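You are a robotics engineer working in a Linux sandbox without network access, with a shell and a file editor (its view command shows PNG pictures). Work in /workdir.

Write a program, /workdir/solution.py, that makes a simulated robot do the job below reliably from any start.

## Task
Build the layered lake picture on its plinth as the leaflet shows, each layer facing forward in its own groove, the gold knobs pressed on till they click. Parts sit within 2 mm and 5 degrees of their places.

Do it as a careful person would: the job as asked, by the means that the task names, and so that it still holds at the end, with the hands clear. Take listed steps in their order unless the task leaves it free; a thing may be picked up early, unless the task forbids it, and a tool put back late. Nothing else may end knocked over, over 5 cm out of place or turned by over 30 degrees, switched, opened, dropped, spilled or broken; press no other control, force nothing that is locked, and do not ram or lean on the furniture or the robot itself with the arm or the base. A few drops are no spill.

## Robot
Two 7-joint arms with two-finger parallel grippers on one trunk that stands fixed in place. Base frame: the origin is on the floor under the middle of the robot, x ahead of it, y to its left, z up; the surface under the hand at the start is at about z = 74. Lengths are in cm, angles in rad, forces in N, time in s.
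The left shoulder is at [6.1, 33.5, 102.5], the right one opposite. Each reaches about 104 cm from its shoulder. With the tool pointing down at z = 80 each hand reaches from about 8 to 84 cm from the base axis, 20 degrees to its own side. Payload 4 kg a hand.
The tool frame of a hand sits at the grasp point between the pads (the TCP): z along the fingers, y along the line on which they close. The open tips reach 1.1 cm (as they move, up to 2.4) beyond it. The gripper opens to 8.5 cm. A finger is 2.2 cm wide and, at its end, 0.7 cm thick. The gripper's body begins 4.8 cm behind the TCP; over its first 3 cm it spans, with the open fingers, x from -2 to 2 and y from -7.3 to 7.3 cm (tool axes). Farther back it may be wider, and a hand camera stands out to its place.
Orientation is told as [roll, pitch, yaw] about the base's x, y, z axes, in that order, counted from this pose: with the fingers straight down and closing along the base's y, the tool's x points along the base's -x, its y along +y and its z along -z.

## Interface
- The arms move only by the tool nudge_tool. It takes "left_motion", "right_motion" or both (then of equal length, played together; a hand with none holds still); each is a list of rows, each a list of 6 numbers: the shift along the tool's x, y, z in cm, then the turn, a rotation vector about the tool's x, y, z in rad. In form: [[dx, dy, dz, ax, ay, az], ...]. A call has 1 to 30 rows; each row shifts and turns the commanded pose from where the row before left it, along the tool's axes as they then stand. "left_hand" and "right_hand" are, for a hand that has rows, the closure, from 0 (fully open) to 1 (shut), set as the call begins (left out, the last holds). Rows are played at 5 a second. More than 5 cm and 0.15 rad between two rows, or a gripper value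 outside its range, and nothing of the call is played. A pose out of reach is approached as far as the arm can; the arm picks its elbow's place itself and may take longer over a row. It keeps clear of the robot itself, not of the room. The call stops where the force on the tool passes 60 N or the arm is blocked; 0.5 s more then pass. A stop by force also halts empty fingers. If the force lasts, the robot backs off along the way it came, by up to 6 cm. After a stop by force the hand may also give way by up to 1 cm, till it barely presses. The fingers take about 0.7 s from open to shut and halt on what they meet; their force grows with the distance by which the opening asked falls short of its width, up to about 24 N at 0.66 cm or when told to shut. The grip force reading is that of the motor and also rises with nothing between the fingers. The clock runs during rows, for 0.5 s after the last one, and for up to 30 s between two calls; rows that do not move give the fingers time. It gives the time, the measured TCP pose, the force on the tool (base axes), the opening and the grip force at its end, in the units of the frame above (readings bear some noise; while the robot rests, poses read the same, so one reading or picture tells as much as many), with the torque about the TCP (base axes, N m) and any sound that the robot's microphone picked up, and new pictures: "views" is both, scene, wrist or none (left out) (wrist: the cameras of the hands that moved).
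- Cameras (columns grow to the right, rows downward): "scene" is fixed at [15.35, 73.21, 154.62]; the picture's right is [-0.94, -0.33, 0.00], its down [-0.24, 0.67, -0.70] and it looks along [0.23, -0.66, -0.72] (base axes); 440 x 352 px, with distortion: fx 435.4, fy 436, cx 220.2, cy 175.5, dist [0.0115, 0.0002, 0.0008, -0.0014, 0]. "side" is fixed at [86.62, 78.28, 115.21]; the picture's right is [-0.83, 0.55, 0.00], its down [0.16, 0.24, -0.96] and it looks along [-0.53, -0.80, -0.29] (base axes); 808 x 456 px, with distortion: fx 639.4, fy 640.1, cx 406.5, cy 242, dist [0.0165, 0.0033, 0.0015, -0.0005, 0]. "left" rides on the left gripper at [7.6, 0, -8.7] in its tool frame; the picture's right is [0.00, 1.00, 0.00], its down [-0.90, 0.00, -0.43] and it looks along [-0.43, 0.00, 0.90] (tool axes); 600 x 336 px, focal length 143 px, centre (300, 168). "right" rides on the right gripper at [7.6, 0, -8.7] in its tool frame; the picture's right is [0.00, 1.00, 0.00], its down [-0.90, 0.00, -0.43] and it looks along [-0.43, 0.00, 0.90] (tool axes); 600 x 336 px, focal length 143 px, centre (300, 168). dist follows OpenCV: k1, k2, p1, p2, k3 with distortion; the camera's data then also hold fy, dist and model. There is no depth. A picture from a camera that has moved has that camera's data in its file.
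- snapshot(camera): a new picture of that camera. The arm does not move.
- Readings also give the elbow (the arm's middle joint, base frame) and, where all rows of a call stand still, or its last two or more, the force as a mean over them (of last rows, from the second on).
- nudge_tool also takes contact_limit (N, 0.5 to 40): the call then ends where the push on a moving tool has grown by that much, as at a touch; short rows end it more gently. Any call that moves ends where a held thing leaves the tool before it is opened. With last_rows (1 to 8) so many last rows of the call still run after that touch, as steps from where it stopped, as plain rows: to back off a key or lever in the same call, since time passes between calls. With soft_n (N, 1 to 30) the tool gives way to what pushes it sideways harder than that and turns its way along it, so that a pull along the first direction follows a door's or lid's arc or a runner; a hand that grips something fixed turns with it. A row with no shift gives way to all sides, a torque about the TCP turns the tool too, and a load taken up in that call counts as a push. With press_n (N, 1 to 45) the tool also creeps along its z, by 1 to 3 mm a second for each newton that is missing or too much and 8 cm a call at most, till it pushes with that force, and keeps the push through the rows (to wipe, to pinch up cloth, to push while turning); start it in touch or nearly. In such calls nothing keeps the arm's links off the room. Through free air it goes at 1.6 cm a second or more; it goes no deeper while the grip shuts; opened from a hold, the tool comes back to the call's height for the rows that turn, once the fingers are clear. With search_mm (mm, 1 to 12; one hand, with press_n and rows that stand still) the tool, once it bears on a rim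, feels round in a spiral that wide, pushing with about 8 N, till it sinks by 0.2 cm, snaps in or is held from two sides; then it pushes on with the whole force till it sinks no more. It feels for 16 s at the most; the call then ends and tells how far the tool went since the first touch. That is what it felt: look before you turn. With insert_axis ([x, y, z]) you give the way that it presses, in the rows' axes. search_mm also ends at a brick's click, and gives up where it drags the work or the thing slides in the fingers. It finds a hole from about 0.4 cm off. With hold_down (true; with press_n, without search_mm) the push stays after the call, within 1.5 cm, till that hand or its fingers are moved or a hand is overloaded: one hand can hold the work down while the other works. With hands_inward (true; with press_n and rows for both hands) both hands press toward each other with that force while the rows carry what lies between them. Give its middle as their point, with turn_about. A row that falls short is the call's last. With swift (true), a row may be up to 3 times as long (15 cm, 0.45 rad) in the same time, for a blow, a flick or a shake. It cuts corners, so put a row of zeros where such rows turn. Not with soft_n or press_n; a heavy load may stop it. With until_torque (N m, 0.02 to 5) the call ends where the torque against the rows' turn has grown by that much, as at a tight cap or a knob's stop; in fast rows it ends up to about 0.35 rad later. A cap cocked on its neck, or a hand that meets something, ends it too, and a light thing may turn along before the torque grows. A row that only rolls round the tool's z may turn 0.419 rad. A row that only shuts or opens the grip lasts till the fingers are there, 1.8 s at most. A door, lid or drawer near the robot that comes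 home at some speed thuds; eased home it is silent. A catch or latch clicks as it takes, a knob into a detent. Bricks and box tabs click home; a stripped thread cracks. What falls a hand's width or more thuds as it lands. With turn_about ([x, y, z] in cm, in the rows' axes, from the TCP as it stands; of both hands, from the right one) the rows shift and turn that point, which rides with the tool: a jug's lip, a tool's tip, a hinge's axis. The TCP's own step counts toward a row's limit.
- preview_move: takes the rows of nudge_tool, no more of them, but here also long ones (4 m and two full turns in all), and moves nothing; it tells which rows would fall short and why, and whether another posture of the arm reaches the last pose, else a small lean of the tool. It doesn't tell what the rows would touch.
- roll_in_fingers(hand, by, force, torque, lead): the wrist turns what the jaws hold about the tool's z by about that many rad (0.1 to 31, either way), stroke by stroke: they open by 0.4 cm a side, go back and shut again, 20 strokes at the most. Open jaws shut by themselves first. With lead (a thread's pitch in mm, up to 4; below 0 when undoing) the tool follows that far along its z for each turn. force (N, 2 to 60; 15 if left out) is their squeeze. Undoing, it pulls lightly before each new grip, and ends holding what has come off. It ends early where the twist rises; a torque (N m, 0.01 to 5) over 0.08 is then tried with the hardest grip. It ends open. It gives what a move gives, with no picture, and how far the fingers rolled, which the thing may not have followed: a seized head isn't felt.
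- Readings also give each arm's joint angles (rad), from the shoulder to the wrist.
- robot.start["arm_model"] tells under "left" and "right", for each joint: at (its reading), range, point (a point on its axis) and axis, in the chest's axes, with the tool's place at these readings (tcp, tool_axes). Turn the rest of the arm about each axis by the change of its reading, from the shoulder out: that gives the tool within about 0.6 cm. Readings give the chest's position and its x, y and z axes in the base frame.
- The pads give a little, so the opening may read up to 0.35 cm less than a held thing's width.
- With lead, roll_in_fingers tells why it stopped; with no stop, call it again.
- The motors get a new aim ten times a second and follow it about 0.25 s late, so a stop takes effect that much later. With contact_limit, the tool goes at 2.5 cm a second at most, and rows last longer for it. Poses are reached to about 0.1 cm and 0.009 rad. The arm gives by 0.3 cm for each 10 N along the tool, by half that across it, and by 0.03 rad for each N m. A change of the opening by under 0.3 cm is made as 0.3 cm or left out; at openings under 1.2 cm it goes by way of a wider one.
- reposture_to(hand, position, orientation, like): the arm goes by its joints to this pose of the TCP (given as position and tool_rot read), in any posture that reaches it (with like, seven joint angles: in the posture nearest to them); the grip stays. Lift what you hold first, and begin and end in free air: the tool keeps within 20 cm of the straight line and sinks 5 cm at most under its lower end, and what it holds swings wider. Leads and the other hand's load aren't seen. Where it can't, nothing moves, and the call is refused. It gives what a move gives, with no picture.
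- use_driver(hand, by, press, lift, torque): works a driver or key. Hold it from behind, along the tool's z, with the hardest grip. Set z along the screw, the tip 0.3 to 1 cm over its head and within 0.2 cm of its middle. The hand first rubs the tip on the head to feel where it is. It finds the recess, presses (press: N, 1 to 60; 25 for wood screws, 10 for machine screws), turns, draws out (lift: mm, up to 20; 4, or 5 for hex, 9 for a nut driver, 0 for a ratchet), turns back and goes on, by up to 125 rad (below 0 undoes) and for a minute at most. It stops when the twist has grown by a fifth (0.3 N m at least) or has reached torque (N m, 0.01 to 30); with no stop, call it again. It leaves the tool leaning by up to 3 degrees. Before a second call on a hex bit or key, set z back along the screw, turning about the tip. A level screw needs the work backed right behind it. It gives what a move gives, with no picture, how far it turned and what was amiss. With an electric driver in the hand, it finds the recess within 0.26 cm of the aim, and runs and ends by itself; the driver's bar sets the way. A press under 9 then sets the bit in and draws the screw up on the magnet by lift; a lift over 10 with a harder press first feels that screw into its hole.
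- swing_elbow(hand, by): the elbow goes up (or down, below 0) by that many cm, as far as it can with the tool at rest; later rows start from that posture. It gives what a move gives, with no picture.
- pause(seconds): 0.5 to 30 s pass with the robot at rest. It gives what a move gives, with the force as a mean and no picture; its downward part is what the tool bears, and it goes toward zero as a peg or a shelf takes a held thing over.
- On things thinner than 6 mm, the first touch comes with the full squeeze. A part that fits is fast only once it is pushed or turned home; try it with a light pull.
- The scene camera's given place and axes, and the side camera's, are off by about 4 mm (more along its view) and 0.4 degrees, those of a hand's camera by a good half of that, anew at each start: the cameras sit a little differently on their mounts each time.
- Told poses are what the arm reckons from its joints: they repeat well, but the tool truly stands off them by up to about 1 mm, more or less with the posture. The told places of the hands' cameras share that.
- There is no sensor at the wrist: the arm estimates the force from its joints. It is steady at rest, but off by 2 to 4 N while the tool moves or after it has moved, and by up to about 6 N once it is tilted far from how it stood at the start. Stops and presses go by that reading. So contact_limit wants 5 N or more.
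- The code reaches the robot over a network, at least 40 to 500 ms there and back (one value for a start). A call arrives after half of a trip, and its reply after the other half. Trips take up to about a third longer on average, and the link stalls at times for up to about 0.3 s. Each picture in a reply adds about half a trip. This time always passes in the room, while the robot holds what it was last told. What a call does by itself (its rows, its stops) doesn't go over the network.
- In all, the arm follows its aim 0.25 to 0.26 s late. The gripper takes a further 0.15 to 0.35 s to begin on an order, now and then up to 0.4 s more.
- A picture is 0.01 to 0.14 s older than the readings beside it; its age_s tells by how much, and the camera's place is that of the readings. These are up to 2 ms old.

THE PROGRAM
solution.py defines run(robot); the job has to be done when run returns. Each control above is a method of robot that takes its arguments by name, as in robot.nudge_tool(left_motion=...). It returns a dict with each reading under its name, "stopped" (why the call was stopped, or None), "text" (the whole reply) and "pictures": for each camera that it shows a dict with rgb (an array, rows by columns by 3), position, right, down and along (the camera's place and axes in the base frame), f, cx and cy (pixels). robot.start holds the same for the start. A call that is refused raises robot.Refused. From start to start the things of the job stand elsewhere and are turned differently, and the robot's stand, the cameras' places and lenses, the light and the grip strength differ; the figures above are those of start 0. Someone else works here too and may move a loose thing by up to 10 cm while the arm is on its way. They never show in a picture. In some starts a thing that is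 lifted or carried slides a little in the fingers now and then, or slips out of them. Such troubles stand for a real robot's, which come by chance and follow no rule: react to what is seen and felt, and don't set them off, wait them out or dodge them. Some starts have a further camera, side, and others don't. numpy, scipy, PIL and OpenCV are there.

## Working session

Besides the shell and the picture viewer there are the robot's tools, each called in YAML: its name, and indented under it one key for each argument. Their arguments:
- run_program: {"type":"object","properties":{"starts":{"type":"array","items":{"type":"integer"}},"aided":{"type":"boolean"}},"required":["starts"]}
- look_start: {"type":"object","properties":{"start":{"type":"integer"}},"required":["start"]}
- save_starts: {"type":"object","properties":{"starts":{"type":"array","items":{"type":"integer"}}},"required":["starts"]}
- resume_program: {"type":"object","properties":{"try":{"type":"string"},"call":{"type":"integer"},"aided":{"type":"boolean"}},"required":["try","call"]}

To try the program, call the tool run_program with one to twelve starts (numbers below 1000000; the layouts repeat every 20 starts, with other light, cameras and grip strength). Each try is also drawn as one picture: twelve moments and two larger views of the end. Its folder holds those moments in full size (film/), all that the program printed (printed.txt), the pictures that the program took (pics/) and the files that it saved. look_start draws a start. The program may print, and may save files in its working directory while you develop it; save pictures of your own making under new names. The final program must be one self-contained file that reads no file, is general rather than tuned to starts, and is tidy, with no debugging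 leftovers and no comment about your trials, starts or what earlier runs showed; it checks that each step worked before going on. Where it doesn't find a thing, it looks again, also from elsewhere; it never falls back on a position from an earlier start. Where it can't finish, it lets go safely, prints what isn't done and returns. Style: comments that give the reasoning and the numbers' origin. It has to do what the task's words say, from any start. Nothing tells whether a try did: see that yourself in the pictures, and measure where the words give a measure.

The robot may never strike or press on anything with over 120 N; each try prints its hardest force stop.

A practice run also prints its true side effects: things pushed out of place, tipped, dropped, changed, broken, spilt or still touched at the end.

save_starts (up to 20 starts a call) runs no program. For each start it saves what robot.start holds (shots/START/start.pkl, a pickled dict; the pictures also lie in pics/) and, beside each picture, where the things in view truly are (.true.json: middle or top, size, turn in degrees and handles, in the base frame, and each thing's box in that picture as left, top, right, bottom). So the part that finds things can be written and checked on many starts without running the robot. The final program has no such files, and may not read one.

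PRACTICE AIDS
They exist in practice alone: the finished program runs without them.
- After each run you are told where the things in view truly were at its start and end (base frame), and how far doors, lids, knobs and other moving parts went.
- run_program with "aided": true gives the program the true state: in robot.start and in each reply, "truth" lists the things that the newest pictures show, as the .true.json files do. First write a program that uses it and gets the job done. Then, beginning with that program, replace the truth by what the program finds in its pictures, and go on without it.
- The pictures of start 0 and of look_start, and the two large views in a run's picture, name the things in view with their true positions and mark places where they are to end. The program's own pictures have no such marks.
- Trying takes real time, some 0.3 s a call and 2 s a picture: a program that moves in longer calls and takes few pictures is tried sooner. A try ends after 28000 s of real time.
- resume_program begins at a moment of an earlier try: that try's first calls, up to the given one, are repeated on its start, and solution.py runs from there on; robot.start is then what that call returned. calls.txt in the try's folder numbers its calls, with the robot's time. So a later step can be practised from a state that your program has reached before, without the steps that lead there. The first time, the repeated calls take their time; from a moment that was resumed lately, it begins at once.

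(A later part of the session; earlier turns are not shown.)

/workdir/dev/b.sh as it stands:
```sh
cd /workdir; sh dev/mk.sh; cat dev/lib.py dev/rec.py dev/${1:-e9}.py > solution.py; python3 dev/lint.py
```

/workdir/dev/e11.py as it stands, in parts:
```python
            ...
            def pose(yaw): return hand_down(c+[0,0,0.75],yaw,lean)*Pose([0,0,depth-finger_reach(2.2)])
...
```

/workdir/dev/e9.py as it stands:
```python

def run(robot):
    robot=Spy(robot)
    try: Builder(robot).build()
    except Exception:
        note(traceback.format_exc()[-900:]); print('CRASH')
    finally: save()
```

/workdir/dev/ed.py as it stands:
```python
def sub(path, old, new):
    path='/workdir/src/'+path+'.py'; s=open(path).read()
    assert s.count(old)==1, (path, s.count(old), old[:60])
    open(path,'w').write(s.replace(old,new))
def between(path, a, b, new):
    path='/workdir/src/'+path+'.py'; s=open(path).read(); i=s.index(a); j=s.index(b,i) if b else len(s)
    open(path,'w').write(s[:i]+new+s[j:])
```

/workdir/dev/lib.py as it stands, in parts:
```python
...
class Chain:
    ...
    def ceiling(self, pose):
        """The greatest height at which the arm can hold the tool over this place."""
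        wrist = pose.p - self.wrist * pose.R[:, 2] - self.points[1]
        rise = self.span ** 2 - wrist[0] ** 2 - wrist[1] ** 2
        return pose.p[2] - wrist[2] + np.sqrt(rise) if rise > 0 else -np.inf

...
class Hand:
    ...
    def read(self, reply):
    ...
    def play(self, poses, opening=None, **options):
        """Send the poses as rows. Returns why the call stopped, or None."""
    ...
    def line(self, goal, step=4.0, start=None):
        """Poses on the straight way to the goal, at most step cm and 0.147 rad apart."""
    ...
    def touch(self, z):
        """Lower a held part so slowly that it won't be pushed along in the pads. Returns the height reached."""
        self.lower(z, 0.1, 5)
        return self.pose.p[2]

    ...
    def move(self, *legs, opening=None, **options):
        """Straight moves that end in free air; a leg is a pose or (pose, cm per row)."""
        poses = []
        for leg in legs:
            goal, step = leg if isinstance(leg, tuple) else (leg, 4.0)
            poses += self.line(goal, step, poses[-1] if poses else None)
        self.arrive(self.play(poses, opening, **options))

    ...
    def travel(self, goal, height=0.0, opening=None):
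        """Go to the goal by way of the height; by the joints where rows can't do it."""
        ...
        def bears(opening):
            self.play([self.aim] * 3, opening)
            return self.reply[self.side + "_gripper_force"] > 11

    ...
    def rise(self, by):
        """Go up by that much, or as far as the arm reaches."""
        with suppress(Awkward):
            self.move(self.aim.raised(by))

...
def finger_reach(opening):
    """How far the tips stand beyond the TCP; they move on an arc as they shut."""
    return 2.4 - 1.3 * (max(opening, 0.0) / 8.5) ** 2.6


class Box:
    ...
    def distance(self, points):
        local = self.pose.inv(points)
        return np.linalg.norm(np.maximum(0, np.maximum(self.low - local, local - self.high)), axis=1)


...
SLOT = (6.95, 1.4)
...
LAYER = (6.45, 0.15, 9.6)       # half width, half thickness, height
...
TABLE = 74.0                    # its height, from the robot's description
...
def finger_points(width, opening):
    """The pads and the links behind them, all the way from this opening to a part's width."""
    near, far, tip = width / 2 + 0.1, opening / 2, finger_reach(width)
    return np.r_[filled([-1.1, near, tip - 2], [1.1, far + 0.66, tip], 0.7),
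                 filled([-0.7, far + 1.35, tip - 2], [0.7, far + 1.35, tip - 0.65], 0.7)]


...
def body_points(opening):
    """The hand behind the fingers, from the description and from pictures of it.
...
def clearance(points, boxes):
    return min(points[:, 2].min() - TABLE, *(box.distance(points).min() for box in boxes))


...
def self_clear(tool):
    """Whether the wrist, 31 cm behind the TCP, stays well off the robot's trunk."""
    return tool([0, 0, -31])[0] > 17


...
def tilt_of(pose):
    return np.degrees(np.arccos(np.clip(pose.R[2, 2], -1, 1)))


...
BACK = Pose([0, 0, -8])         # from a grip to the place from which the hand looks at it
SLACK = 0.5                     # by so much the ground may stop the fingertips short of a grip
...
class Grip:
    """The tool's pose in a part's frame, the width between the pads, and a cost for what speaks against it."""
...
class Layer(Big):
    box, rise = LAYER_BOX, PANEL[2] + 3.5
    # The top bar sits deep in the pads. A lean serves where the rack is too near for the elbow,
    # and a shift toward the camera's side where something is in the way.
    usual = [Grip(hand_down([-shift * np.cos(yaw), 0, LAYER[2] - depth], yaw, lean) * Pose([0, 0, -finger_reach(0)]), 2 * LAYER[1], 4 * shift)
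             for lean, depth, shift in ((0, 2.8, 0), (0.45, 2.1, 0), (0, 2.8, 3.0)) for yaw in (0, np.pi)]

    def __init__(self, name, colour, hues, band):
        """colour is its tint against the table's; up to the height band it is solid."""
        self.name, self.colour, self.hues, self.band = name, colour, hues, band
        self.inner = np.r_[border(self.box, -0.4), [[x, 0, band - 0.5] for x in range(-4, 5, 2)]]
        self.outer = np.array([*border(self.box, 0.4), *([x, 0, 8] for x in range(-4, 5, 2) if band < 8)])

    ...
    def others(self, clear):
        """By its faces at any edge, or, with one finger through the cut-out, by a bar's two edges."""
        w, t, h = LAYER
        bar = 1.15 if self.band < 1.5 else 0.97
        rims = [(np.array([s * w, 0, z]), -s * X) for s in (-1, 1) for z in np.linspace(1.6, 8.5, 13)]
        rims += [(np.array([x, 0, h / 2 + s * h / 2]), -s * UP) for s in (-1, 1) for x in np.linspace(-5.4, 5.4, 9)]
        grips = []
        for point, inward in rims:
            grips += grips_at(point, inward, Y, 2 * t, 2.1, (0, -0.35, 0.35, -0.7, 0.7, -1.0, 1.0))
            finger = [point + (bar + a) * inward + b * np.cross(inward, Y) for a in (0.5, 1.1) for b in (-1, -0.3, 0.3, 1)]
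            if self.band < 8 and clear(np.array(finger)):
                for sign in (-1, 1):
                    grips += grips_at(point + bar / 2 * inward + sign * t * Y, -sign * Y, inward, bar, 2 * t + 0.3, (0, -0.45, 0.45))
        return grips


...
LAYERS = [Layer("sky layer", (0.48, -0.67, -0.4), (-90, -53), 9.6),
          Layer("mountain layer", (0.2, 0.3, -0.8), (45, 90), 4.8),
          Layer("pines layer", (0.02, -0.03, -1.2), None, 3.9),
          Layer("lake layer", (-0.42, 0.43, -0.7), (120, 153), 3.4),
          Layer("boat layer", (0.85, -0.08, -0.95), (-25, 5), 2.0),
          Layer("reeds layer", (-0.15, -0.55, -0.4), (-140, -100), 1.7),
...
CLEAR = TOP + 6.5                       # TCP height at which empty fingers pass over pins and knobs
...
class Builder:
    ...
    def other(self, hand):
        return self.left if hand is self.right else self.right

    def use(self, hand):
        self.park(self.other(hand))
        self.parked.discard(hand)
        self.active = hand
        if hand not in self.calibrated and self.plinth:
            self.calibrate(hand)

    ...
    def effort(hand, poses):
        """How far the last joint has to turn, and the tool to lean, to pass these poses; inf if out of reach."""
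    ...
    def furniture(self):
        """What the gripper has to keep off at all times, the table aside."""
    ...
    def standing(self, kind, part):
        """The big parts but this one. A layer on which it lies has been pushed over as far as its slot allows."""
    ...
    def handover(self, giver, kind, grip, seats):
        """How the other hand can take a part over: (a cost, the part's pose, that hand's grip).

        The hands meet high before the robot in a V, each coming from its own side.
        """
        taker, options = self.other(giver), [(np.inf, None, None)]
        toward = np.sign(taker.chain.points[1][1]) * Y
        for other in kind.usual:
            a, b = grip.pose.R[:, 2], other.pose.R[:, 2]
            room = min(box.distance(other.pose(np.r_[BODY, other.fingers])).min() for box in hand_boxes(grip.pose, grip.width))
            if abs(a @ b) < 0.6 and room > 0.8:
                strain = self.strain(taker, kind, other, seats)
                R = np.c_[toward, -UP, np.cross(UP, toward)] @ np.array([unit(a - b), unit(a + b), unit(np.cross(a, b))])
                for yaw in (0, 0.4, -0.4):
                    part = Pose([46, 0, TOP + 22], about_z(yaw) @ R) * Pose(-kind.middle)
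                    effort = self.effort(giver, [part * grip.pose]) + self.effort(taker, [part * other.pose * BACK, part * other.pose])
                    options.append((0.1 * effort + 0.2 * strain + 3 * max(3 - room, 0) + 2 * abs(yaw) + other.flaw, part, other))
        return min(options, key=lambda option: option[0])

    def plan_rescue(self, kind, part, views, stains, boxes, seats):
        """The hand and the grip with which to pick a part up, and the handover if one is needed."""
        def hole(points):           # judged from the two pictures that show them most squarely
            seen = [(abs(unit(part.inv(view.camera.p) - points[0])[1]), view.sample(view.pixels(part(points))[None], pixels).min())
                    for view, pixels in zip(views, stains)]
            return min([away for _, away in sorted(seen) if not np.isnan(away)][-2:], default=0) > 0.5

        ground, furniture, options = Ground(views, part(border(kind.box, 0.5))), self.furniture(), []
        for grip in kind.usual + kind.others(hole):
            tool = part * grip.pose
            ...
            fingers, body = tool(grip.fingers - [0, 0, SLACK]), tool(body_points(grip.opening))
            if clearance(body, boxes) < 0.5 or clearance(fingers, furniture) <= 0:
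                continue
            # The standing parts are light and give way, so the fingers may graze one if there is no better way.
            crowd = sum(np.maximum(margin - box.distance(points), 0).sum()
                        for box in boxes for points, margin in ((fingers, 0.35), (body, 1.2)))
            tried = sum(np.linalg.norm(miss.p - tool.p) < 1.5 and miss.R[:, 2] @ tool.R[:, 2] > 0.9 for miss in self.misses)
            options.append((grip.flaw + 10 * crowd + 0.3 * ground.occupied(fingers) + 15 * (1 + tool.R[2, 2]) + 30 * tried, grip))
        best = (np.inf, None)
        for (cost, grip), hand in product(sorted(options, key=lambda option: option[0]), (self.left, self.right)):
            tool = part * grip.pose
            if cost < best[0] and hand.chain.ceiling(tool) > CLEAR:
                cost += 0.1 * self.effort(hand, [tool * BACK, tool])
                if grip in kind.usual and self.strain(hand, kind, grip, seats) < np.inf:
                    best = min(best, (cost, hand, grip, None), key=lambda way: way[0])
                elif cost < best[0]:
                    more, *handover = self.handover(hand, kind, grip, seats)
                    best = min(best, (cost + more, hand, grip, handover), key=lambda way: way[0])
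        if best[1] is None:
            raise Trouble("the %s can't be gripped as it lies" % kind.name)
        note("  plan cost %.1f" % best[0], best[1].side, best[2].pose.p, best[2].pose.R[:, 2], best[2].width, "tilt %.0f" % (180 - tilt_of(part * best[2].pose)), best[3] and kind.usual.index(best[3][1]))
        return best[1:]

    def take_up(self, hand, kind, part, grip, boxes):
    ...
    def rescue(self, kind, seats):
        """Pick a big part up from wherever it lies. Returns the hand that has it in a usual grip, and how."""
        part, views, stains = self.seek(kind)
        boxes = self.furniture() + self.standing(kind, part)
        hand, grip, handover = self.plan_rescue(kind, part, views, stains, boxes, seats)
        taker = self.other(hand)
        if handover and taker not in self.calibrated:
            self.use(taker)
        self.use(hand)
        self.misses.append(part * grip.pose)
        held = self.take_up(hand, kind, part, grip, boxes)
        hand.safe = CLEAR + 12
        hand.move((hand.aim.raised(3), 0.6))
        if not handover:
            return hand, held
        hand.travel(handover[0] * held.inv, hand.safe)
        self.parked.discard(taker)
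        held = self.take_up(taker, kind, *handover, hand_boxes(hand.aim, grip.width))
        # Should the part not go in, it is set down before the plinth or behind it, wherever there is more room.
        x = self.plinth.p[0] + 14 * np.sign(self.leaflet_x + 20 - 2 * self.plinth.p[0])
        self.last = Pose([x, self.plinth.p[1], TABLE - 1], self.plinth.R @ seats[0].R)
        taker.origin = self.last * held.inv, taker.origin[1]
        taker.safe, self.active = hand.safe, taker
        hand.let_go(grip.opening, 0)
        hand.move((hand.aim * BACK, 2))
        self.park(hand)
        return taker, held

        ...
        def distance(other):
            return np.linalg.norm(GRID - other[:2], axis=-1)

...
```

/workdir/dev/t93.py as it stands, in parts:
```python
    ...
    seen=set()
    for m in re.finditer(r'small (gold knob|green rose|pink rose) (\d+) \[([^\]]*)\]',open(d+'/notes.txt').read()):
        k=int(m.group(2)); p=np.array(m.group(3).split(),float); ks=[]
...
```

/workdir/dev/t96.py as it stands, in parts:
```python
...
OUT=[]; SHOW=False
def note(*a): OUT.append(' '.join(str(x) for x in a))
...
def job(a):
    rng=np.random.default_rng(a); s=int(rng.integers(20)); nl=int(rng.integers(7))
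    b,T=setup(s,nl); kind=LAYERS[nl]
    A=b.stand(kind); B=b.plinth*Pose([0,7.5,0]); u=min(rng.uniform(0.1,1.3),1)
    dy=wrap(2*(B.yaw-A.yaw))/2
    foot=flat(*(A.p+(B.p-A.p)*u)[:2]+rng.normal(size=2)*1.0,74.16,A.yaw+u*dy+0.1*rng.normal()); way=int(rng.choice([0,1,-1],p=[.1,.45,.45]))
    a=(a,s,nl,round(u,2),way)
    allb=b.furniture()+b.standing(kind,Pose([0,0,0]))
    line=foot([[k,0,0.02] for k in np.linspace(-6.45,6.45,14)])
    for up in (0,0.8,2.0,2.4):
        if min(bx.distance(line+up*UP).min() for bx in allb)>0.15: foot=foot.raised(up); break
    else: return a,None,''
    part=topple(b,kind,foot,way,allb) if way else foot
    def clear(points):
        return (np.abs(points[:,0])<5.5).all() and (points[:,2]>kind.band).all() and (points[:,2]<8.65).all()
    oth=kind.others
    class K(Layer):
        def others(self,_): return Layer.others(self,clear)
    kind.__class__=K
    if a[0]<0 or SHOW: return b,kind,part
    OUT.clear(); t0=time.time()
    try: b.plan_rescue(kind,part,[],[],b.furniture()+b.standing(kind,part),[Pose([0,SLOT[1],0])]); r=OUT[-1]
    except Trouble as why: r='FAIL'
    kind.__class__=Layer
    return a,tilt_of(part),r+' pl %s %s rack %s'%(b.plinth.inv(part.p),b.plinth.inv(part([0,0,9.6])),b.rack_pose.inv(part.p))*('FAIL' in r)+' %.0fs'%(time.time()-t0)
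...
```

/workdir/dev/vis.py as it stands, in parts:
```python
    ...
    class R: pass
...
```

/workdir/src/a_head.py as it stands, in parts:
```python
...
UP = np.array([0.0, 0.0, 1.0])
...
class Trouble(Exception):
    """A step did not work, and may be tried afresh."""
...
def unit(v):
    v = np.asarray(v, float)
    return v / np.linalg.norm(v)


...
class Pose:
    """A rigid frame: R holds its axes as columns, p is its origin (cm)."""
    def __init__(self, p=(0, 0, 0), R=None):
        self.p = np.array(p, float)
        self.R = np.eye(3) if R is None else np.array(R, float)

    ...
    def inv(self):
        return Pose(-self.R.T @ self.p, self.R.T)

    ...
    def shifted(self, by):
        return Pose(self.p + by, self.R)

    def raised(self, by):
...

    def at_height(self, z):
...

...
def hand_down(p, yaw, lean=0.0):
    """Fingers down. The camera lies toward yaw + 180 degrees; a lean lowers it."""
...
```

```bash
cat /tmp/bash_jobs.1000/24dcaa6c484e/stdout /tmp/bash_jobs.1000/24dcaa6c484e/stderr
```

```text
(11, 2, 0, 0.7, -1) tilt 47 FAIL pl [ 5.5   9.7  -1.44] [ 4.24 16.61  5.11] rack [-14.92   7.89   0.16] 0s
(18, 17, 2, 0.96, -1) tilt 16 FAIL pl [ 0.31  7.91 -2.24] [0.8  5.31 6.99] rack [-23.11 -15.19  -0.64] 0s
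(34, 1, 0, 1, -1) tilt 90 FAIL pl [0.92 5.05 0.16] [ 0.3  14.63  0.16] rack [-24.77   1.25   1.76] 0s
(53, 15, 0, 0.96, -1) tilt 55 FAIL pl [ 0.86  6.98 -2.24] [ 1.36 14.83  3.27] rack [-15.04  -1.01  -0.64] 0s
(62, 8, 4, 1.0, -1) tilt 11 FAIL pl [ 0.29  6.96 -2.24] [0.13 5.13 7.18] rack [-26.05 -11.24  -0.64] 1s
(94, 0, 1, 1, 1) tilt 21 FAIL pl [ 0.13  8.17 -2.24] [0.22 4.73 6.72] rack [-23.35  14.14  -0.64] 0s
(109, 11, 3, 1, 1) tilt 6 FAIL pl [-0.13  6.24 -2.24] [-0.06  5.24  7.31] rack [-16.76  -0.95  -0.64] 0s
(118, 7, 6, 1, 0) tilt 0 FAIL pl [-1.61  6.31 -2.24] [-1.61  6.31  7.36] rack [-24.21   7.27  -0.64] 0s
(124, 17, 5, 1, -1) tilt 1 FAIL pl [ 0.86  6.12 -2.24] [0.87 5.95 7.36] rack [-24.24 -13.7   -0.64] 1s
(162, 10, 0, 0.38, -1) tilt 46 FAIL pl [ -1.46 -11.52  -1.44] [  4.25 -15.41   5.23] rack [-13.72   0.16   0.16] 0s
(188, 8, 0, 0.96, 1) tilt 50 FAIL pl [-2.48  7.58 -2.24] [-3.76 14.82  3.93] rack [-23.24 -11.61  -0.64] 0s
(231, 4, 3, 1, 1) tilt 14 FAIL pl [ 0.44  7.09 -2.24] [0.35 4.77 7.07] rack [-29.75   2.71  -0.64] 1s
(233, 1, 0, 0.79, -1) tilt 90 FAIL pl [ 6.66  7.83 -1.44] [ 6.74 17.43 -1.44] rack [-18.7    3.2    0.16] 0s
(242, 14, 0, 1, -1) tilt 74 FAIL pl [-0.34  8.43 -2.24] [ 1.55 17.46  0.41] rack [-34.14   8.84  -0.64] 0s
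(243, 18, 3, 1, 1) tilt 1 FAIL pl [ 0.51  6.13 -2.24] [0.53 5.96 7.36] rack [-16.65   2.85  -0.64] 1s
(257, 15, 5, 1, 1) tilt 9 FAIL pl [ 0.2   6.37 -2.24] [0.14 4.87 7.24] rack [-15.78  -0.5   -0.64] 1s
(310, 2, 3, 1, 1) tilt 10 FAIL pl [ 0.19  6.23 -2.24] [0.2  4.56 7.21] rack [-21.22   8.63  -0.64] 0s
(323, 16, 1, 1, -1) tilt 28 FAIL pl [-0.87  9.73 -2.24] [-0.44  5.25  6.24] rack [-24.17  -8.27  -0.64] 0s
(332, 8, 0, 1, 1) tilt 57 FAIL pl [-0.67  7.2  -2.24] [-0.36 15.25  2.99] rack [-25.07 -11.4   -0.64] 0s
(371, 18, 2, 1, 1) tilt 10 FAIL pl [-0.96  7.13 -2.24] [-0.72  5.48  7.21] rack [-15.9    4.46  -0.64] 1s
(381, 15, 5, 1, 1) tilt 10 FAIL pl [-0.28  6.99 -2.24] [-0.09  5.33  7.21] rack [-15.28   0.11  -0.64] 1s
(384, 3, 3, 1, 1) tilt 13 FAIL pl [-0.76  6.88 -2.24] [-0.96  4.73  7.11] rack [-24.11  12.13  -0.64] 0s
(389, 3, 0, 0.74, -1) tilt 90 FAIL pl [ 5.67  8.08 -1.44] [ 3.58 17.45 -1.44] rack [-17.73  10.72   0.16] 0s
(391, 3, 0, 1, -1) tilt 90 FAIL pl [-0.23  6.05 -2.24] [-0.15 15.65 -2.24] rack [-23.95  11.16  -0.64] 0s
(395, 9, 0, 0.87, -1) tilt 90 FAIL pl [3.55 5.03 0.16] [ 4.58 14.57  0.16] rack [-24.04  11.17   1.76] 0s
25 of 335
[11, 18, 34, 53, 62, 94, 109, 118, 124, 162, 188, 231, 233, 242, 243, 257, 310, 323, 332, 371, 381, 384, 389, 391, 395]
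[12.07 26.   30.8  38.03 54.08]

real	12m48.625s
user	23m52.379s
sys	0m0.496s
```

```bash
cd /workdir; for f in runs/0[0-3]*_start*/notes.txt; do awk -v f=$f '/^== /{s=$0} /^!!.*slipped/{print f, s, "|", prev2}{prev2=prev; prev=$0}' $f; done | sed 's/runs\///; s/\/notes.txt//' | cut -c1-150 | sed 's/F \[.*//' ; ls -d runs/* | wc -l
```

```text
011_start33  |   ~true in hand 30 pines layer [-0.04  0.03  6.03] tilt 0
017_start18 == set_knob (-1,) right 206 t360 |   ~true in hand 61 gold knob [-0.02 -0.08  1.41] tilt 0
017_start22 == set_layer ('mountain',) left 85 t159 |   ~true in hand 26 mountain layer [-0.13 -0.    4.34] tilt 0
021_start208 == set_rose (<class '<run_path>.GreenRose'>, 1) right 278 t445 |   ~true in hand 73 pegged paper rose [-0.34  0.12  2.29] tilt 1
021_start211 == set_plate () right 225 t361 | LOST set_plate () [ 37.72 -10.13  88.48]
031_start200 == set_layer ['pines layer'] left 110 t196 |   ~true in hand 30 pines layer [0.06 0.11 4.41] tilt 0
031_start205 == set_rose ['green rose', 1] right 309 t505 |   ~true in hand 76 pegged paper rose [-0.29 -0.03  2.31] tilt 0
031_start216 == set_layer ['pines layer'] left 108 t174 |   ~true in hand 30 pines layer [0.06 0.   4.42] tilt 0
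031_start302 == set_layer ['pines layer'] left 110 t176 |   ~true in hand 30 pines layer [-0.13  0.01  4.37] tilt 0
031_start313 == set_rose ['pink rose', -1] right 377 t652 |   ~true in hand 96 pegged paper rose [0.58 0.1  1.8 ] tilt 61
032_start410 == set_layer ['boat layer'] left 156 t236 |    #164 t249 nudge l {} [ 41.1    5.37 101.18] 
033_start427 == set_layer ['pines layer'] left 120 t249 |    #128 t268 nudge l {} [ 42.29  -1.93 101.25] 
033_start427 == set_layer ['pines layer'] left 131 t271 |    #160 t339 nudge l {} [37.46 -3.91 87.32] 
033_start435 == set_layer ['lake layer'] left 134 t223 |    #145 t245 nudge l {} [38.39 16.99 99.36] 
164
```

```bash
cd /workdir; awk '/pines layer/{f=1} f{print} /lake layer/{if(f) exit}' runs/033_start427/notes.txt | cut -c1-200 | head -60
```

```text
== set_layer ['pines layer'] left 120 t249
pines layer 29 [ 0.    0.01 -0.05] [-0.   0.   0.1] [0.02 0.03] 38 38 
  gripped 0.23 26 N [ 0.02 -0.01 -0.06]
  ~true in hand 30 pines layer [-0.08  0.07  4.44] tilt 0
   #128 t268 nudge l {} [ 42.29  -1.93 101.25] F [ 0.3 -0.3 -0.3] w 0.0 heard: thud | stopped in row 17 (left hand): the held thing left the tool 
   #129 t269 pause r {'seconds': 0.5} [ 41.94 -51.5  105.12] F [-0.3 -0.6 -1.5] w 3.38  [-0.34  0.24  0.18  1.57 -0.04  1.34  0.52]
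!! set_layer the part slipped out of the left hand 129 
== set_layer ['pines layer'] left 131 t271
  sought pines layer 4 [44.46 -1.86 78.72] tilt 34 cost 0.09
  sought pines layer 4 [44.45 -1.85 78.67] tilt 33 cost 0.09
  found 39 [44.32 -1.86 78.76] tilt 32 yaw -9 355 440
  plan cost 29.9 left [-6.57  0.   10.52] [ 0.54  0.   -0.84] 0.3 tilt 40 3
   before swing [ 0.26  0.32  1.    1.59 -0.27  1.38 -0.01]
   #150 t323 swing l {'hand': 'left', 'by': 30} [ 41.81  51.54 105.28] F [-0.1 -1.7  1.4] w 0.0 left hand out of reach, approached as far as the arm can: row 1 [ 0.14  0.28  0.83  1.59 -0.21  1.37 -0.
  near 2 41 [ 0.31 -0.23 -0.12] [ 0.33 -3.2   0.52] [0.05 0.02 0.12] 93 156
  gripped 0.30 28 N [-0.03 -0.04 -0.  ]
  ~true in hand 42 pines layer [2.33 0.01 8.83] tilt 32
   #160 t339 nudge l {} [37.46 -3.91 87.32] F [ 0.2 -0.5 -1.3] w 0.0 stopped in row 1 (left hand): the held thing left the tool 
   #161 t340 pause r {'seconds': 0.5} [ 42.05 -51.48 105.01] F [-0.5  1.2 -1.6] w 3.38  [-0.61  0.24 -0.17  1.57  0.04  1.33  0.44]
!! set_layer the part slipped out of the left hand 161 
== set_layer ['pines layer'] left 163 t342
  sought pines layer 4 [43.58 -2.13 78.95] tilt 27 cost 0.10
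  sought pines layer 4 [43.78 -2.21 79.  ] tilt 27 cost 0.13
  found 51 [43.62 -2.19 78.8 ] tilt 26 yaw -10 280 440
  plan cost 29.6 left [-6.57  0.    5.34] [ 0.54  0.   -0.84] 0.3 tilt 38 3
  near 2 53 [ 0.16  0.06 -0.28] [-0.02 -0.09  0.51] [0.04 0.02 0.06] 105 168
  gripped 0.30 27 N [ 0.    0.02 -0.04]
  ~true in hand 54 pines layer [ 5.35 -0.01  3.93] tilt 26
   #192 t424 repos l {'hand': 'left'} [ 45.86   6.57 109.2 ] F [-1.5 -3.   0.2] w 0.27  [ 0.25  0.26 -0.03  1.54 -0.51  1.23  1.44]
  near 3 57 [-0.15 -0.31 -0.72] [-1.15  0.74 -0.58] [0.04 0.01 0.03] 164 268
  gripped 0.27 26 N [ 0.   -0.    0.01]
  ~true in hand 58 pines layer [ 1.25 -0.11  4.63] tilt 4
!! set_layer out of the right hand's reach 212 
  ~true in hand 59 pines layer [ 1.25 -0.12  4.59] tilt 4
   #216 t476 nudge r {'contact_limit': 5} [ 29.45 -12.04  83.51] F [1.1 0.2 1. ] w 0.27 stopped in row 15 (right hand): the force on the tool changed by as much as was asked 
== set_layer ['pines layer'] left 219 t480
  sought pines layer 4 [ 28.89 -12.72  79.1 ] tilt 0 cost 0.16
  sought pines layer 4 [ 28.91 -12.73  79.14] tilt 1 cost 0.15
  found 67 [ 28.91 -12.76  78.88] tilt 1 yaw 56 284 440
  plan cost 0.1 left [0.  0.  9.2] [ 0.  0. -1.] 0.3 tilt 1 None
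  near 3 70 [ 0.28 -0.13 -0.2 ] [-0.43 -0.5   0.22] [0.02 0.02 0.03] 174 283
  gripped 0.23 26 N [-0.02  0.04  0.05]
  ~true in hand 71 pines layer [0.1  0.07 4.23] tilt 0
  ~true in hand 72 pines layer [ 0.08 -0.    4.22] tilt 0
  plinth 72 [-0.01  0.    0.02] 0.10 [0.01 0.02] 129 144
  slid 72 -0.00 -0.6 5 5
  slid 72 -0.00 -0.6 5 5
  give 0.00 0.00 False
  give -0.07 0.00 False
  give 0.02 0.00 False
  give -0.11 0.00 False
  plinth 73 [0.03 0.01 0.01] -0.19 [0.01 0.01] 126 144
== set_layer ['lake layer'] left 259 t559
```

```bash
cd /workdir; cat > /tmp/e3.py <<'EOF'
exec(open('/workdir/dev/ed.py').read())
sub('g_fallen','2 * t + 0.3, (0, -0.45, 0.45))','2 * t + 0.3, (0, -0.45, 0.45, -0.9, 0.9))')
sub('n_rescue','if abs(a @ b) < 0.6 and room > 0.8:','if abs(a @ b) < 0.75 and room > 0.8:')
sub('n_rescue','+ 2 * abs(yaw) + other.flaw, part, other))','+ 2 * abs(yaw) + other.flaw + 20 * (abs(a @ b) > 0.6), part, other))')
EOF
python3 /tmp/e3.py; sh dev/b.sh; export OMP_NUM_THREADS=1 OPENBLAS_NUM_THREADS=1;  time python3 dev/t96.py "[11, 18, 34, 53, 62, 94, 109, 118, 124, 162, 188, 231, 233, 242, 243, 257, 310, 323, 332, 371, 381, 384, 389, 391, 395]" v 2>&1 | cut -c1-170
```

```text
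never used: ['TRUTH', 'os', 'run', 'truth']
unused in cue {'view'}
(11, 2, 0, 0.7, -1) tilt 47 FAIL pl [ 5.5   9.7  -1.44] [ 4.24 16.61  5.11] rack [-14.92   7.89   0.16] 0s
(18, 17, 2, 0.96, -1) tilt 16 FAIL pl [ 0.31  7.91 -2.24] [0.8  5.31 6.99] rack [-23.11 -15.19  -0.64] 1s
(34, 1, 0, 1, -1) tilt 90 FAIL pl [0.92 5.05 0.16] [ 0.3  14.63  0.16] rack [-24.77   1.25   1.76] 0s
(53, 15, 0, 0.96, -1) tilt 55 FAIL pl [ 0.86  6.98 -2.24] [ 1.36 14.83  3.27] rack [-15.04  -1.01  -0.64] 0s
(62, 8, 4, 1.0, -1) tilt 11 FAIL pl [ 0.29  6.96 -2.24] [0.13 5.13 7.18] rack [-26.05 -11.24  -0.64] 1s
(94, 0, 1, 1, 1) tilt 21 FAIL pl [ 0.13  8.17 -2.24] [0.22 4.73 6.72] rack [-23.35  14.14  -0.64] 1s
(109, 11, 3, 1, 1) tilt 6 FAIL pl [-0.13  6.24 -2.24] [-0.06  5.24  7.31] rack [-16.76  -0.95  -0.64] 2s
(118, 7, 6, 1, 0) tilt 0 FAIL pl [-1.61  6.31 -2.24] [-1.61  6.31  7.36] rack [-24.21   7.27  -0.64] 2s
(124, 17, 5, 1, -1) tilt 1 FAIL pl [ 0.86  6.12 -2.24] [0.87 5.95 7.36] rack [-24.24 -13.7   -0.64] 1s
(162, 10, 0, 0.38, -1) tilt 46 FAIL pl [ -1.46 -11.52  -1.44] [  4.25 -15.41   5.23] rack [-13.72   0.16   0.16] 0s
(188, 8, 0, 0.96, 1) tilt 50 FAIL pl [-2.48  7.58 -2.24] [-3.76 14.82  3.93] rack [-23.24 -11.61  -0.64] 0s
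(231, 4, 3, 1, 1) tilt 14 FAIL pl [ 0.44  7.09 -2.24] [0.35 4.77 7.07] rack [-29.75   2.71  -0.64] 1s
(233, 1, 0, 0.79, -1) tilt 90 FAIL pl [ 6.66  7.83 -1.44] [ 6.74 17.43 -1.44] rack [-18.7    3.2    0.16] 0s
(242, 14, 0, 1, -1) tilt 74 FAIL pl [-0.34  8.43 -2.24] [ 1.55 17.46  0.41] rack [-34.14   8.84  -0.64] 0s
(243, 18, 3, 1, 1) tilt 1 FAIL pl [ 0.51  6.13 -2.24] [0.53 5.96 7.36] rack [-16.65   2.85  -0.64] 1s
(257, 15, 5, 1, 1) tilt 9 FAIL pl [ 0.2   6.37 -2.24] [0.14 4.87 7.24] rack [-15.78  -0.5   -0.64] 2s
(310, 2, 3, 1, 1) tilt 10 FAIL pl [ 0.19  6.23 -2.24] [0.2  4.56 7.21] rack [-21.22   8.63  -0.64] 2s
(323, 16, 1, 1, -1) tilt 28 FAIL pl [-0.87  9.73 -2.24] [-0.44  5.25  6.24] rack [-24.17  -8.27  -0.64] 1s
(332, 8, 0, 1, 1) tilt 57 FAIL pl [-0.67  7.2  -2.24] [-0.36 15.25  2.99] rack [-25.07 -11.4   -0.64] 1s
(371, 18, 2, 1, 1) tilt 10 FAIL pl [-0.96  7.13 -2.24] [-0.72  5.48  7.21] rack [-15.9    4.46  -0.64] 2s
(381, 15, 5, 1, 1) tilt 10 FAIL pl [-0.28  6.99 -2.24] [-0.09  5.33  7.21] rack [-15.28   0.11  -0.64] 2s
(384, 3, 3, 1, 1) tilt 13 FAIL pl [-0.76  6.88 -2.24] [-0.96  4.73  7.11] rack [-24.11  12.13  -0.64] 1s
(389, 3, 0, 0.74, -1) tilt 90 FAIL pl [ 5.67  8.08 -1.44] [ 3.58 17.45 -1.44] rack [-17.73  10.72   0.16] 0s
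(391, 3, 0, 1, -1) tilt 90 FAIL pl [-0.23  6.05 -2.24] [-0.15 15.65 -2.24] rack [-23.95  11.16  -0.64] 0s
(395, 9, 0, 0.87, -1) tilt 90 FAIL pl [3.55 5.03 0.16] [ 4.58 14.57  0.16] rack [-24.04  11.17   1.76] 0s
25 of 25
[11, 18, 34, 53, 62, 94, 109, 118, 124, 162, 188, 231, 233, 242, 243, 257, 310, 323, 332, 371, 381, 384, 389, 391, 395]
Traceback (most recent call last):
  File "/workdir/dev/t96.py", line 57, in <module>
    print([a[0] for a,t,r in R if 'FAIL' in r]); c=[float(r.split()[2]) for a,t,r in R if t is not None and 'FAIL' not in r]; print(np.percentile(c,[25,50,75,90,97]))
                                                                                                                                    ~~~~~~~~~~~~~^^^^^^^^^^^^^^^^^^^^
IndexError: index -1 is out of bounds for axis 0 with size 0
real	0m12.627s
user	0m22.218s
sys	0m0.207s
```

```bash
cd /workdir; cat > dev/t97.py <<'EOF'
__name__='x'
exec(open('/workdir/dev/t96.py').read())
SHOW=True
from collections import Counter
for a in map(int,sys.argv[1:]):
    b,kind,part=job(a); boxes=b.furniture()+b.standing(kind,part); seats=[Pose([0,SLOT[1],0])]; C=Counter()
    for grip in kind.usual+kind.others(None):
        tool=part*grip.pose; key='win' if grip.width>0.5 else 'face'
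        if tool.R[2,2]>-0.25: continue
        if not self_clear(tool): C[key,'self']+=1; continue
        fingers,body=tool(grip.fingers-[0,0,SLACK]),tool(body_points(grip.opening))
        if clearance(body,boxes)<0.5: C[key,'body',int(np.argmin([x.distance(body).min() for x in boxes]+[body[:,2].min()-TABLE]))]+=1; continue
        if clearance(fingers,b.furniture())<=0: C[key,'fingers']+=1; continue
        for hand in (b.left,b.right):
            if hand.chain.ceiling(tool)<=CLEAR: C[key,'ceil']+=1; continue
            if b.effort(hand,[tool*BACK,tool])==np.inf: C[key,'effort']+=1; continue
            C[key,'handover' if b.handover(hand,kind,grip,seats)[0]==np.inf else 'ok']+=1
    print(a,len(b.furniture()),dict(C)); kind.__class__=Layer
EOF
python3 dev/t97.py 109 310 384 18 62 94 118 243 53 188 332
```

```text
109 14 {('face', 'body', 16): 43, ('face', 'body', 18): 11, ('face', 'self'): 106, ('win', 'body', 14): 22, ('win', 'body', 24): 4, ('win', 'body', 23): 16, ('win', 'handover'): 40, ('face', 'body', 24): 8, ('face', 'body', 0): 60, ('face', 'body', 15): 50, ('win', 'body', 15): 22, ('win', 'body', 21): 12, ('face', 'body', 14): 8, ('face', 'body', 17): 2}
310 14 {('face', 'body', 17): 56, ('face', 'self'): 26, ('face', 'body', 1): 2, ('face', 'body', 14): 51, ('face', 'body', 13): 34, ('win', 'body', 14): 20, ('win', 'body', 24): 8, ('win', 'self'): 12, ('win', 'effort'): 22, ('win', 'handover'): 26, ('face', 'body', 24): 8, ('face', 'body', 15): 92, ('face', 'body', 10): 2, ('face', 'body', 22): 16, ('win', 'body', 15): 12, ('win', 'body', 0): 8, ('win', 'body', 12): 12, ('face', 'body', 4): 1}
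384 14 {('face', 'body', 17): 30, ('face', 'body', 14): 65, ('face', 'body', 16): 19, ('face', 'body', 24): 16, ('face', 'body', 13): 52, ('win', 'body', 14): 12, ('win', 'self'): 26, ('win', 'handover'): 32, ('face', 'body', 1): 5, ('face', 'body', 15): 99, ('win', 'body', 15): 14, ('win', 'effort'): 8, ('face', 'body', 6): 1, ('face', 'body', 10): 1}
18 14 {('face', 'body', 16): 34, ('face', 'body', 15): 69, ('face', 'body', 24): 16, ('face', 'body', 0): 54, ('win', 'body', 0): 58, ('win', 'body', 24): 6, ('win', 'body', 15): 10, ('win', 'handover'): 4, ('win', 'ceil'): 4, ('face', 'body', 1): 7, ('face', 'body', 14): 96, ('win', 'body', 14): 16, ('face', 'body', 4): 1, ('face', 'body', 10): 1, ('face', 'body', 17): 10}
62 14 {('face', 'body', 16): 25, ('face', 'body', 17): 19, ('face', 'body', 24): 16, ('face', 'body', 15): 102, ('face', 'body', 1): 6, ('win', 'body', 0): 47, ('win', 'ceil'): 34, ('win', 'body', 24): 12, ('win', 'body', 15): 26, ('face', 'body', 9): 2, ('face', 'body', 14): 94, ('win', 'body', 1): 4, ('win', 'body', 14): 22, ('face', 'body', 22): 12, ('face', 'body', 2): 1, ('face', 'body', 10): 1, ('face', 'body', 18): 10}
94 14 {('face', 'body', 16): 48, ('face', 'body', 24): 18, ('face', 'body', 1): 12, ('face', 'body', 14): 100, ('win', 'body', 14): 6, ('win', 'self'): 78, ('face', 'body', 15): 91, ('face', 'body', 8): 5, ('face', 'body', 21): 7, ('face', 'body', 19): 5, ('win', 'body', 15): 6, ('face', 'body', 22): 2}
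118 14 {('face', 'body', 16): 65, ('face', 'body', 14): 53, ('face', 'body', 24): 14, ('face', 'body', 13): 59, ('win', 'body', 0): 18, ('win', 'body', 14): 36, ('win', 'body', 24): 6, ('win', 'self'): 60, ('face', 'effort'): 4, ('face', 'body', 1): 3, ('face', 'body', 15): 87, ('win', 'body', 15): 20, ('win', 'effort'): 20, ('win', 'handover'): 20, ('face', 'body', 10): 1, ('face', 'body', 17): 4}
243 14 {('face', 'body', 17): 46, ('face', 'body', 16): 17, ('face', 'self'): 28, ('face', 'body', 14): 80, ('win', 'body', 14): 24, ('win', 'body', 8): 2, ('win', 'handover'): 36, ('win', 'body', 22): 10, ('face', 'body', 0): 61, ('face', 'body', 15): 48, ('face', 'body', 24): 7, ('win', 'body', 15): 24, ('win', 'body', 23): 9, ('win', 'ceil'): 13, ('win', 'body', 5): 2, ('win', 'effort'): 1, ('face', 'body', 18): 1}
53 14 {('face', 'body', 19): 32, ('face', 'body', 18): 32, ('face', 'self'): 82, ('face', 'body', 24): 28, ('face', 'body', 0): 38, ('face', 'body', 2): 2, ('face', 'body', 20): 8, ('face', 'body', 12): 6, ('face', 'body', 5): 2, ('face', 'body', 4): 2, ('face', 'body', 6): 4}
188 14 {('face', 'body', 0): 204, ('face', 'body', 24): 32}
332 14 {('face', 'body', 0): 172, ('face', 'body', 24): 64}
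```

```bash
cd /workdir; cat > /tmp/e4.py <<'EOF'
exec(open('/workdir/dev/ed.py').read())
sub('g_fallen','2 * t + 0.3, (0, -0.45, 0.45, -0.9, 0.9))','2 * t + 0.3, (0, -0.45, 0.45))')
sub('n_rescue','if abs(a @ b) < 0.75 and room > 0.8:','if abs(a @ b) < 0.6 and room > 0.8:')
sub('n_rescue','+ 2 * abs(yaw) + other.flaw + 20 * (abs(a @ b) > 0.6), part, other))','+ 2 * abs(yaw) + other.flaw, part, other))')
between('g_fallen','    # The top bar sits deep in the pads.','    def __init__(self, name, colour','''    # The top bar sits deep in the pads. A lean serves where the rack is too near for the elbow;
    # a shift toward the camera's side, or a shallow hold, where something is in the way.
    usual = [Grip(hand_down([-shift * np.cos(yaw), 0, LAYER[2] - depth], yaw, lean) * Pose([0, 0, -finger_reach(0)]),
                  2 * LAYER[1], flaw)
             for lean, depth, shift, flaw in ((0, 2.8, 0, 0), (0.45, 2.1, 0, 0), (0, 2.8, 3, 12), (0, 1.5, 0, 15))
             for yaw in (0, np.pi)]

''')
sub('n_rescue','''        """The hand and the grip with which to pick a part up, and the handover if one is needed."""''','''        """The cheapest way to pick a part up: its cost, the hand, the grip, and the handover if one is needed."""''')
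sub('n_rescue','        best = (np.inf, None)\n','        best = (np.inf, None, None, None)\n')
sub('n_rescue','''        if best[1] is None:
            raise Trouble("the %s can't be gripped as it lies" % kind.name)
        note("  plan cost %.1f" % best[0], best[1].side, best[2].pose.p, best[2].pose.R[:, 2], best[2].width, "tilt %.0f" % (180 - tilt_of(part * best[2].pose)), best[3] and kind.usual.index(best[3][1]))
        return best[1:]
''','''        note("  plan cost %.1f" % best[0], *(["FAIL"] if best[1] is None else [best[1].side, best[2].pose.p, best[2].pose.R[:, 2], best[2].width, "tilt %.0f" % (180 - tilt_of(part * best[2].pose)), best[3] and kind.usual.index(best[3][1])]))
        return best

    def plan_tip(self, part, boxes):
        """The hand, and the first and last pose, with which shut fingertips draw a standing layer's top into the open."""
        top, across = part([0, 0, LAYER[2]]), unit(part.R[:, 1] * [1, 1, 0])
        hull, options = np.r_[body_points(0), finger_points(0, 0.2)], [(np.inf, None)]
        for way, hand, yaw, lean, aside in product((across, -across), (self.left, self.right), (0, np.pi), (0, 0.3, -0.3), (0, 0.6)):
            # The tips are 2.2 cm wide and need not be centred on the edge; of leaning ones, the lower corner bears.
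            first = hand_down(top + aside * way, np.arctan2(way[1], way[0]) + yaw, lean) * Pose([0, 0, -finger_reach(0)])
            last = first.shifted((3 + (part.p - top) @ way) * way)          # 3 cm past upright
            if (last.p - first.p) @ way > 1 and all(clearance(pose(hull), boxes) > 0.2 for pose in (first, last.raised(-1.5))):
                room = min(clearance(last([[0, 0, 3]]) + 2 * way, boxes), 4)
                options.append((0.1 * self.effort(hand, [first.raised(5), first, last]) + aside - room, (hand, first, last)))
        return min(options, key=lambda option: option[0])[1]

    def tip_over(self, hand, first, last):
        note("  tip", hand.side, first.p, last.p, "lean %.0f" % (180 - tilt_of(first)))
        self.use(hand)
        hand.travel(first.raised(5), CLEAR, 0)
        hand.move(first.raised(1.5))
        start = first.at_height(hand.touch(first.p[2] - 0.8))
        hand.play(hand.line(start.shifted(last.p - first.p), 0.25), press_n=5, insert_axis=(first.R.T @ -UP).tolist())
        note("  tipped", start.p - first.p, hand.pose.p - last.p)
        hand.rise(5)
''')
sub('n_rescue','''        hand, grip, handover = self.plan_rescue(kind, part, views, stains, boxes, seats)
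''','''        cost, hand, grip, handover = self.plan_rescue(kind, part, views, stains, boxes, seats)
        # A layer that stands hard by the frame leaves no room for a finger; once it lies, its cut-out does.
        tip = cost > 65 and kind in LAYERS[1:] and tilt_of(part) < 35 and self.plan_tip(part, boxes)
        if tip:
            self.tip_over(*tip)
        if tip or cost == np.inf:
            raise Trouble("the %s can't be gripped as it lies" % kind.name)
''')
EOF
python3 /tmp/e4.py; sh dev/b.sh
python3 - <<'EOF'
s=open('/workdir/dev/t96.py').read()
s=s.replace("""    try: b.plan_rescue(kind,part,[],[],b.furniture()+b.standing(kind,part),[Pose([0,SLOT[1],0])]); r=OUT[-1]
    except Trouble as why: r='FAIL'
""","""    boxes=b.furniture()+b.standing(kind,part); cost=b.plan_rescue(kind,part,[],[],boxes,[Pose([0,SLOT[1],0])])[0]; r=OUT[-1]
    tip=cost>65 and nl and tilt_of(part)<35 and b.plan_tip(part,boxes)
    if tip: r='plan cost %.0f TIP %s %s %s lean %.0f'%(min(cost,999),tip[0].side,b.plinth.inv(tip[1].p),b.plinth.inv(tip[2].p),180-tilt_of(tip[1]))
""")
open('/workdir/dev/t96.py','w').write(s)
EOF
export OMP_NUM_THREADS=1 OPENBLAS_NUM_THREADS=1;  time python3 dev/t96.py "[18, 62, 94, 109, 118, 124,  231,  243, 257, 310, 323, 371, 381, 384]" v 2>&1 | cut -c1-170
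```

```text
never used: ['TRUTH', 'os', 'run', 'truth']
unused in cue {'view'}
(18, 17, 2, 0.96, -1) tilt 16 plan cost 999 TIP left [0.69 5.9  9.39] [-0.37 11.45  9.39] lean 0 1s
(62, 8, 4, 1.0, -1) tilt 11 plan cost 999 TIP right [0.18 5.73 9.58] [ 0.63 10.54  9.58] lean 0 1s
(94, 0, 1, 1, 1) tilt 21 plan cost 999 TIP right [0.21 5.33 9.12] [ 0.04 11.77  9.12] lean 0 1s
(109, 11, 3, 1, 1) tilt 6 plan cost 999 TIP right [-0.1   5.84  9.71] [-0.4   9.83  9.71] lean 0 1s
(118, 7, 6, 1, 0) tilt 0 plan cost 999 TIP right [-1.61  6.31  9.76] [-1.72  9.31  9.76] lean 0 1s
(124, 17, 5, 1, -1) tilt 1 plan cost 999 TIP left [0.87 5.95 9.76] [0.61 9.11 9.76] lean 0 1s
(231, 4, 3, 1, 1) tilt 14 plan cost 999 TIP left [0.37 5.37 9.47] [ 0.58 10.69  9.47] lean 0 1s
(243, 18, 3, 1, 1) tilt 1 plan cost 999 TIP right [0.53 5.96 9.76] [0.26 9.12 9.76] lean 0 1s
(257, 15, 5, 1, 1) tilt 9 plan cost 999 TIP left [0.17 5.47 9.64] [0.34 9.96 9.64] lean 0 1s
(310, 2, 3, 1, 1) tilt 10   plan cost inf FAIL pl [ 0.19  6.23 -2.24] [0.2  4.56 7.21] rack [-21.22   8.63  -0.64] 1s
(323, 16, 1, 1, -1) tilt 28 plan cost 999 TIP right [-0.49  5.84  8.64] [-1.21 13.32  8.64] lean 0 1s
(371, 18, 2, 1, 1) tilt 10 plan cost 999 TIP right [-0.72  5.48  9.61] [-1.4  10.09  9.61] lean 0 1s
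(381, 15, 5, 1, 1) tilt 10 plan cost 999 TIP right [-0.09  5.33  9.61] [-0.62  9.97  9.61] lean 0 1s
(384, 3, 3, 1, 1) tilt 13 plan cost 999 TIP right [-0.9   5.33  9.51] [-0.43 10.46  9.51] lean 0 0s
1 of 14
[310]
[999. 999. 999. 999. 999.]
real	0m6.687s
user	0m11.024s
sys	0m0.182s
```

```bash
cd /workdir; python3 - <<'EOF'
exec(open('/workdir/dev/ed.py').read())
sub('n_rescue','(0, 0.3, -0.3), (0, 0.6)):','(0, 0.3, -0.3), (0, 0.5, 0.8)):')
EOF
ls -t dev/e*.py | head -8; for f in $(ls -t dev/e*.py | grep -v "ed.py\|e9.py" | head -2); do echo "## $f"; cat $f; done; sed -n 1,12p runs/033_start435/calls.txt | cut -c1-150
```

```text
dev/e17.py
dev/e16.py
dev/e15.py
dev/e14.py
dev/e13.py
dev/ed.py
dev/e12.py
dev/e11.py
## dev/e17.py

def run(robot):
    robot=Spy(robot); b=Builder(robot)
    try:
        b.attempt(b.survey,b.right); b.attempt(b.set_side,b.right); b.attempt(b.set_side,b.right); h=b.left; b.use(h)
        for kind,lean in ((LAYERS[1],0),(LAYERS[4],0.45)):
            groove = Pose([0, SLOT[1] + GROOVE_PITCH * (3 - LAYERS.index(kind)), 0])
            us=Layer.usual; kind.usual=us[2:4] if lean else us[:2]
            held=b.take_layer(h,kind,[groove]); h.safe=CLEAR+8.5; h.move((h.aim.raised(1.6),0.8))
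            for dx,depth in ((0,.6),(0,.6),(.3,.35),(-.3,.35),(.3,.6),(-.3,.6),(0.3,1.2)):
                view = b.hover(h, lambda plinth: plinth * Pose([0, 7.5, PANEL[2] + 3.5]) * held.inv, held, *LAYER_BOX)
                held = slid_in_pads(view, held, layer_corner, LAYER[2] - 0.5, 0.001)
                home=b.plinth*groove*Pose([dx,0,0])*held.inv
                h.move(home.raised(PANEL[2]+3.5)); out=[]
                for d in (-0.5,depth):
                    h.play(h.line(h.aim.at_height(home.p[2]+PANEL[2]-d),0.3))
                    m=home.R.T@np.array(h.reply['left_moment']); e=h.aim.inv*h.pose
                    out.append(np.array([h.pose.p[2]-h.aim.p[2],h.force[2],m[1],np.degrees(turn_of(e.R)[1])]))
                h.look()
                note('SIG lean',lean,'dx',dx,'depth',depth,out[0],out[1]-out[0])
                h.move((home.raised(PANEL[2]+0.5),0.5),home.raised(PANEL[2]+3.5)); h.safe=h.aim.p[2]
            view = b.hover(h, lambda plinth: plinth * Pose([0, 7.5, PANEL[2] + 3.5]) * held.inv, held, *LAYER_BOX)
            held = slid_in_pads(view, held, layer_corner, LAYER[2] - 0.5, 0.001)
            if b.slide_in(h,b.plinth*groove,held): b.seat_layer(h,b.plinth*groove,'x'); h.move(h.aim.raised(4)); b.built.append((groove,*LAYER_BOX))
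            else: h.safe=CLEAR+8.5; b.recover(h)
    except Exception:
        note(traceback.format_exc()[-900:]); print('CRASH',traceback.format_exc()[-200:])
    finally: save()
## dev/e16.py

def run(robot):
    robot=Spy(robot); P=lambda d: Pose(d['p'],d['R'])
    # the state of the earlier try whose left or right hand stood where this one starts
    cands=[]
    import glob
    for f in glob.glob('/workdir/runs/02[25]_start*/state.pkl'):
        S=pickle.load(open(f,'rb')); calls=open(f.replace('state.pkl','log.pkl'),'rb'); 
        for s in ([S] if 'name' in S else S.values()):
            cands.append((f,s))
    want=open('/workdir/dev/which.txt').read().split()
    times={}
    for f,s in cands:
        for line in open(f.replace('state.pkl','calls.txt')):
            w=line.replace(':',' ').split()
            if w and w[0]==str(s['n']): times[(f,s['name'])]=line
    import re
    t=robot.start['time_s']
    f,S=min(cands,key=lambda c: min([abs(float(x)-t) for x in re.findall(r'\d+\.\d+',times.get((c[0],c[1]['name']),''))[:1]] or [1e9]))
    note('state',f,S['name'],t,times.get((f,S['name']),'')[:60])
    b=Builder(robot); b.plinth,b.board,b.rack_board=P(S['plinth']),P(S['board']),P(S['rack_board']); b.leaflet_x=b.board.p[0]+16; b.right.chain.wall=b.board.p[1]-WALL
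    for h in (b.left,b.right):
        h.fix=P(S['fix'][h.side]); h.table=S['table'][h.side]; h.bias=S['bias'][h.side]; h.read(robot.start); h.aim=h.pose; h.closure=1-h.width/8.5
    b.calibrated={b.left,b.right}
    try:
        if 'rack' in S:
            kind=[l for l in LAYERS if l.name.startswith(S['name'])][0]; b.rack_pose=P(S['rack_pose']); b.rack={l:S['rack'][l.name.split()[0]] for l in LAYERS[LAYERS.index(kind):]}
            b.parked={b.right}; b.active=b.left; b.rack_sure=True
            b.attempt(b.set_side,b.right); b.attempt(b.set_side,b.right)
            steps=[(b.set_layer,b.left,l) for l in LAYERS[LAYERS.index(kind):][:int(want[0])]]; last=b.stand(kind)
        else:
            b.rack_pose=b.rack_board*flat(0,0,0,np.pi/2); b.parked={b.left}; last=P(S['last'])
            if S['name']=='side':
                sides=find_sides(b.board_views(b.right,b.board)[0],footprint(b.board,*BOARD[:2])); b.spare=[Box(s,*SIDE_BOX) for s in sides]
                steps=[(b.set_side,b.right)]*2
            else:
                b.attempt(b.set_side,b.right); b.attempt(b.set_side,b.right); steps=[(b.set_plate,b.right)]; b.rack={}
        first=steps[0][0]; flag=[1]
        def fallen(hand,*a):
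            if flag: flag.clear(); b.last=last; b.astray=True
            return first(hand,*a)
        fallen.__name__=first.__name__
        b.attempt(fallen,*steps[0][1:])
        for s in steps[1:]: b.attempt(*s)
        print('done')
    except Exception:
        note(traceback.format_exc()[-900:]); print('CRASH',traceback.format_exc()[-200:])
    finally: save()
1 1.8 s nudge_tool
2 3.2 s nudge_tool
3 3.4 s snapshot
4 7.8 s nudge_tool
5 8.0 s snapshot
6 11.9 s nudge_tool
7 12.0 s snapshot
8 15.5 s nudge_tool
9 15.6 s snapshot
10 18.2 s nudge_tool
11 18.3 s snapshot
12 20.2 s swing_elbow
```

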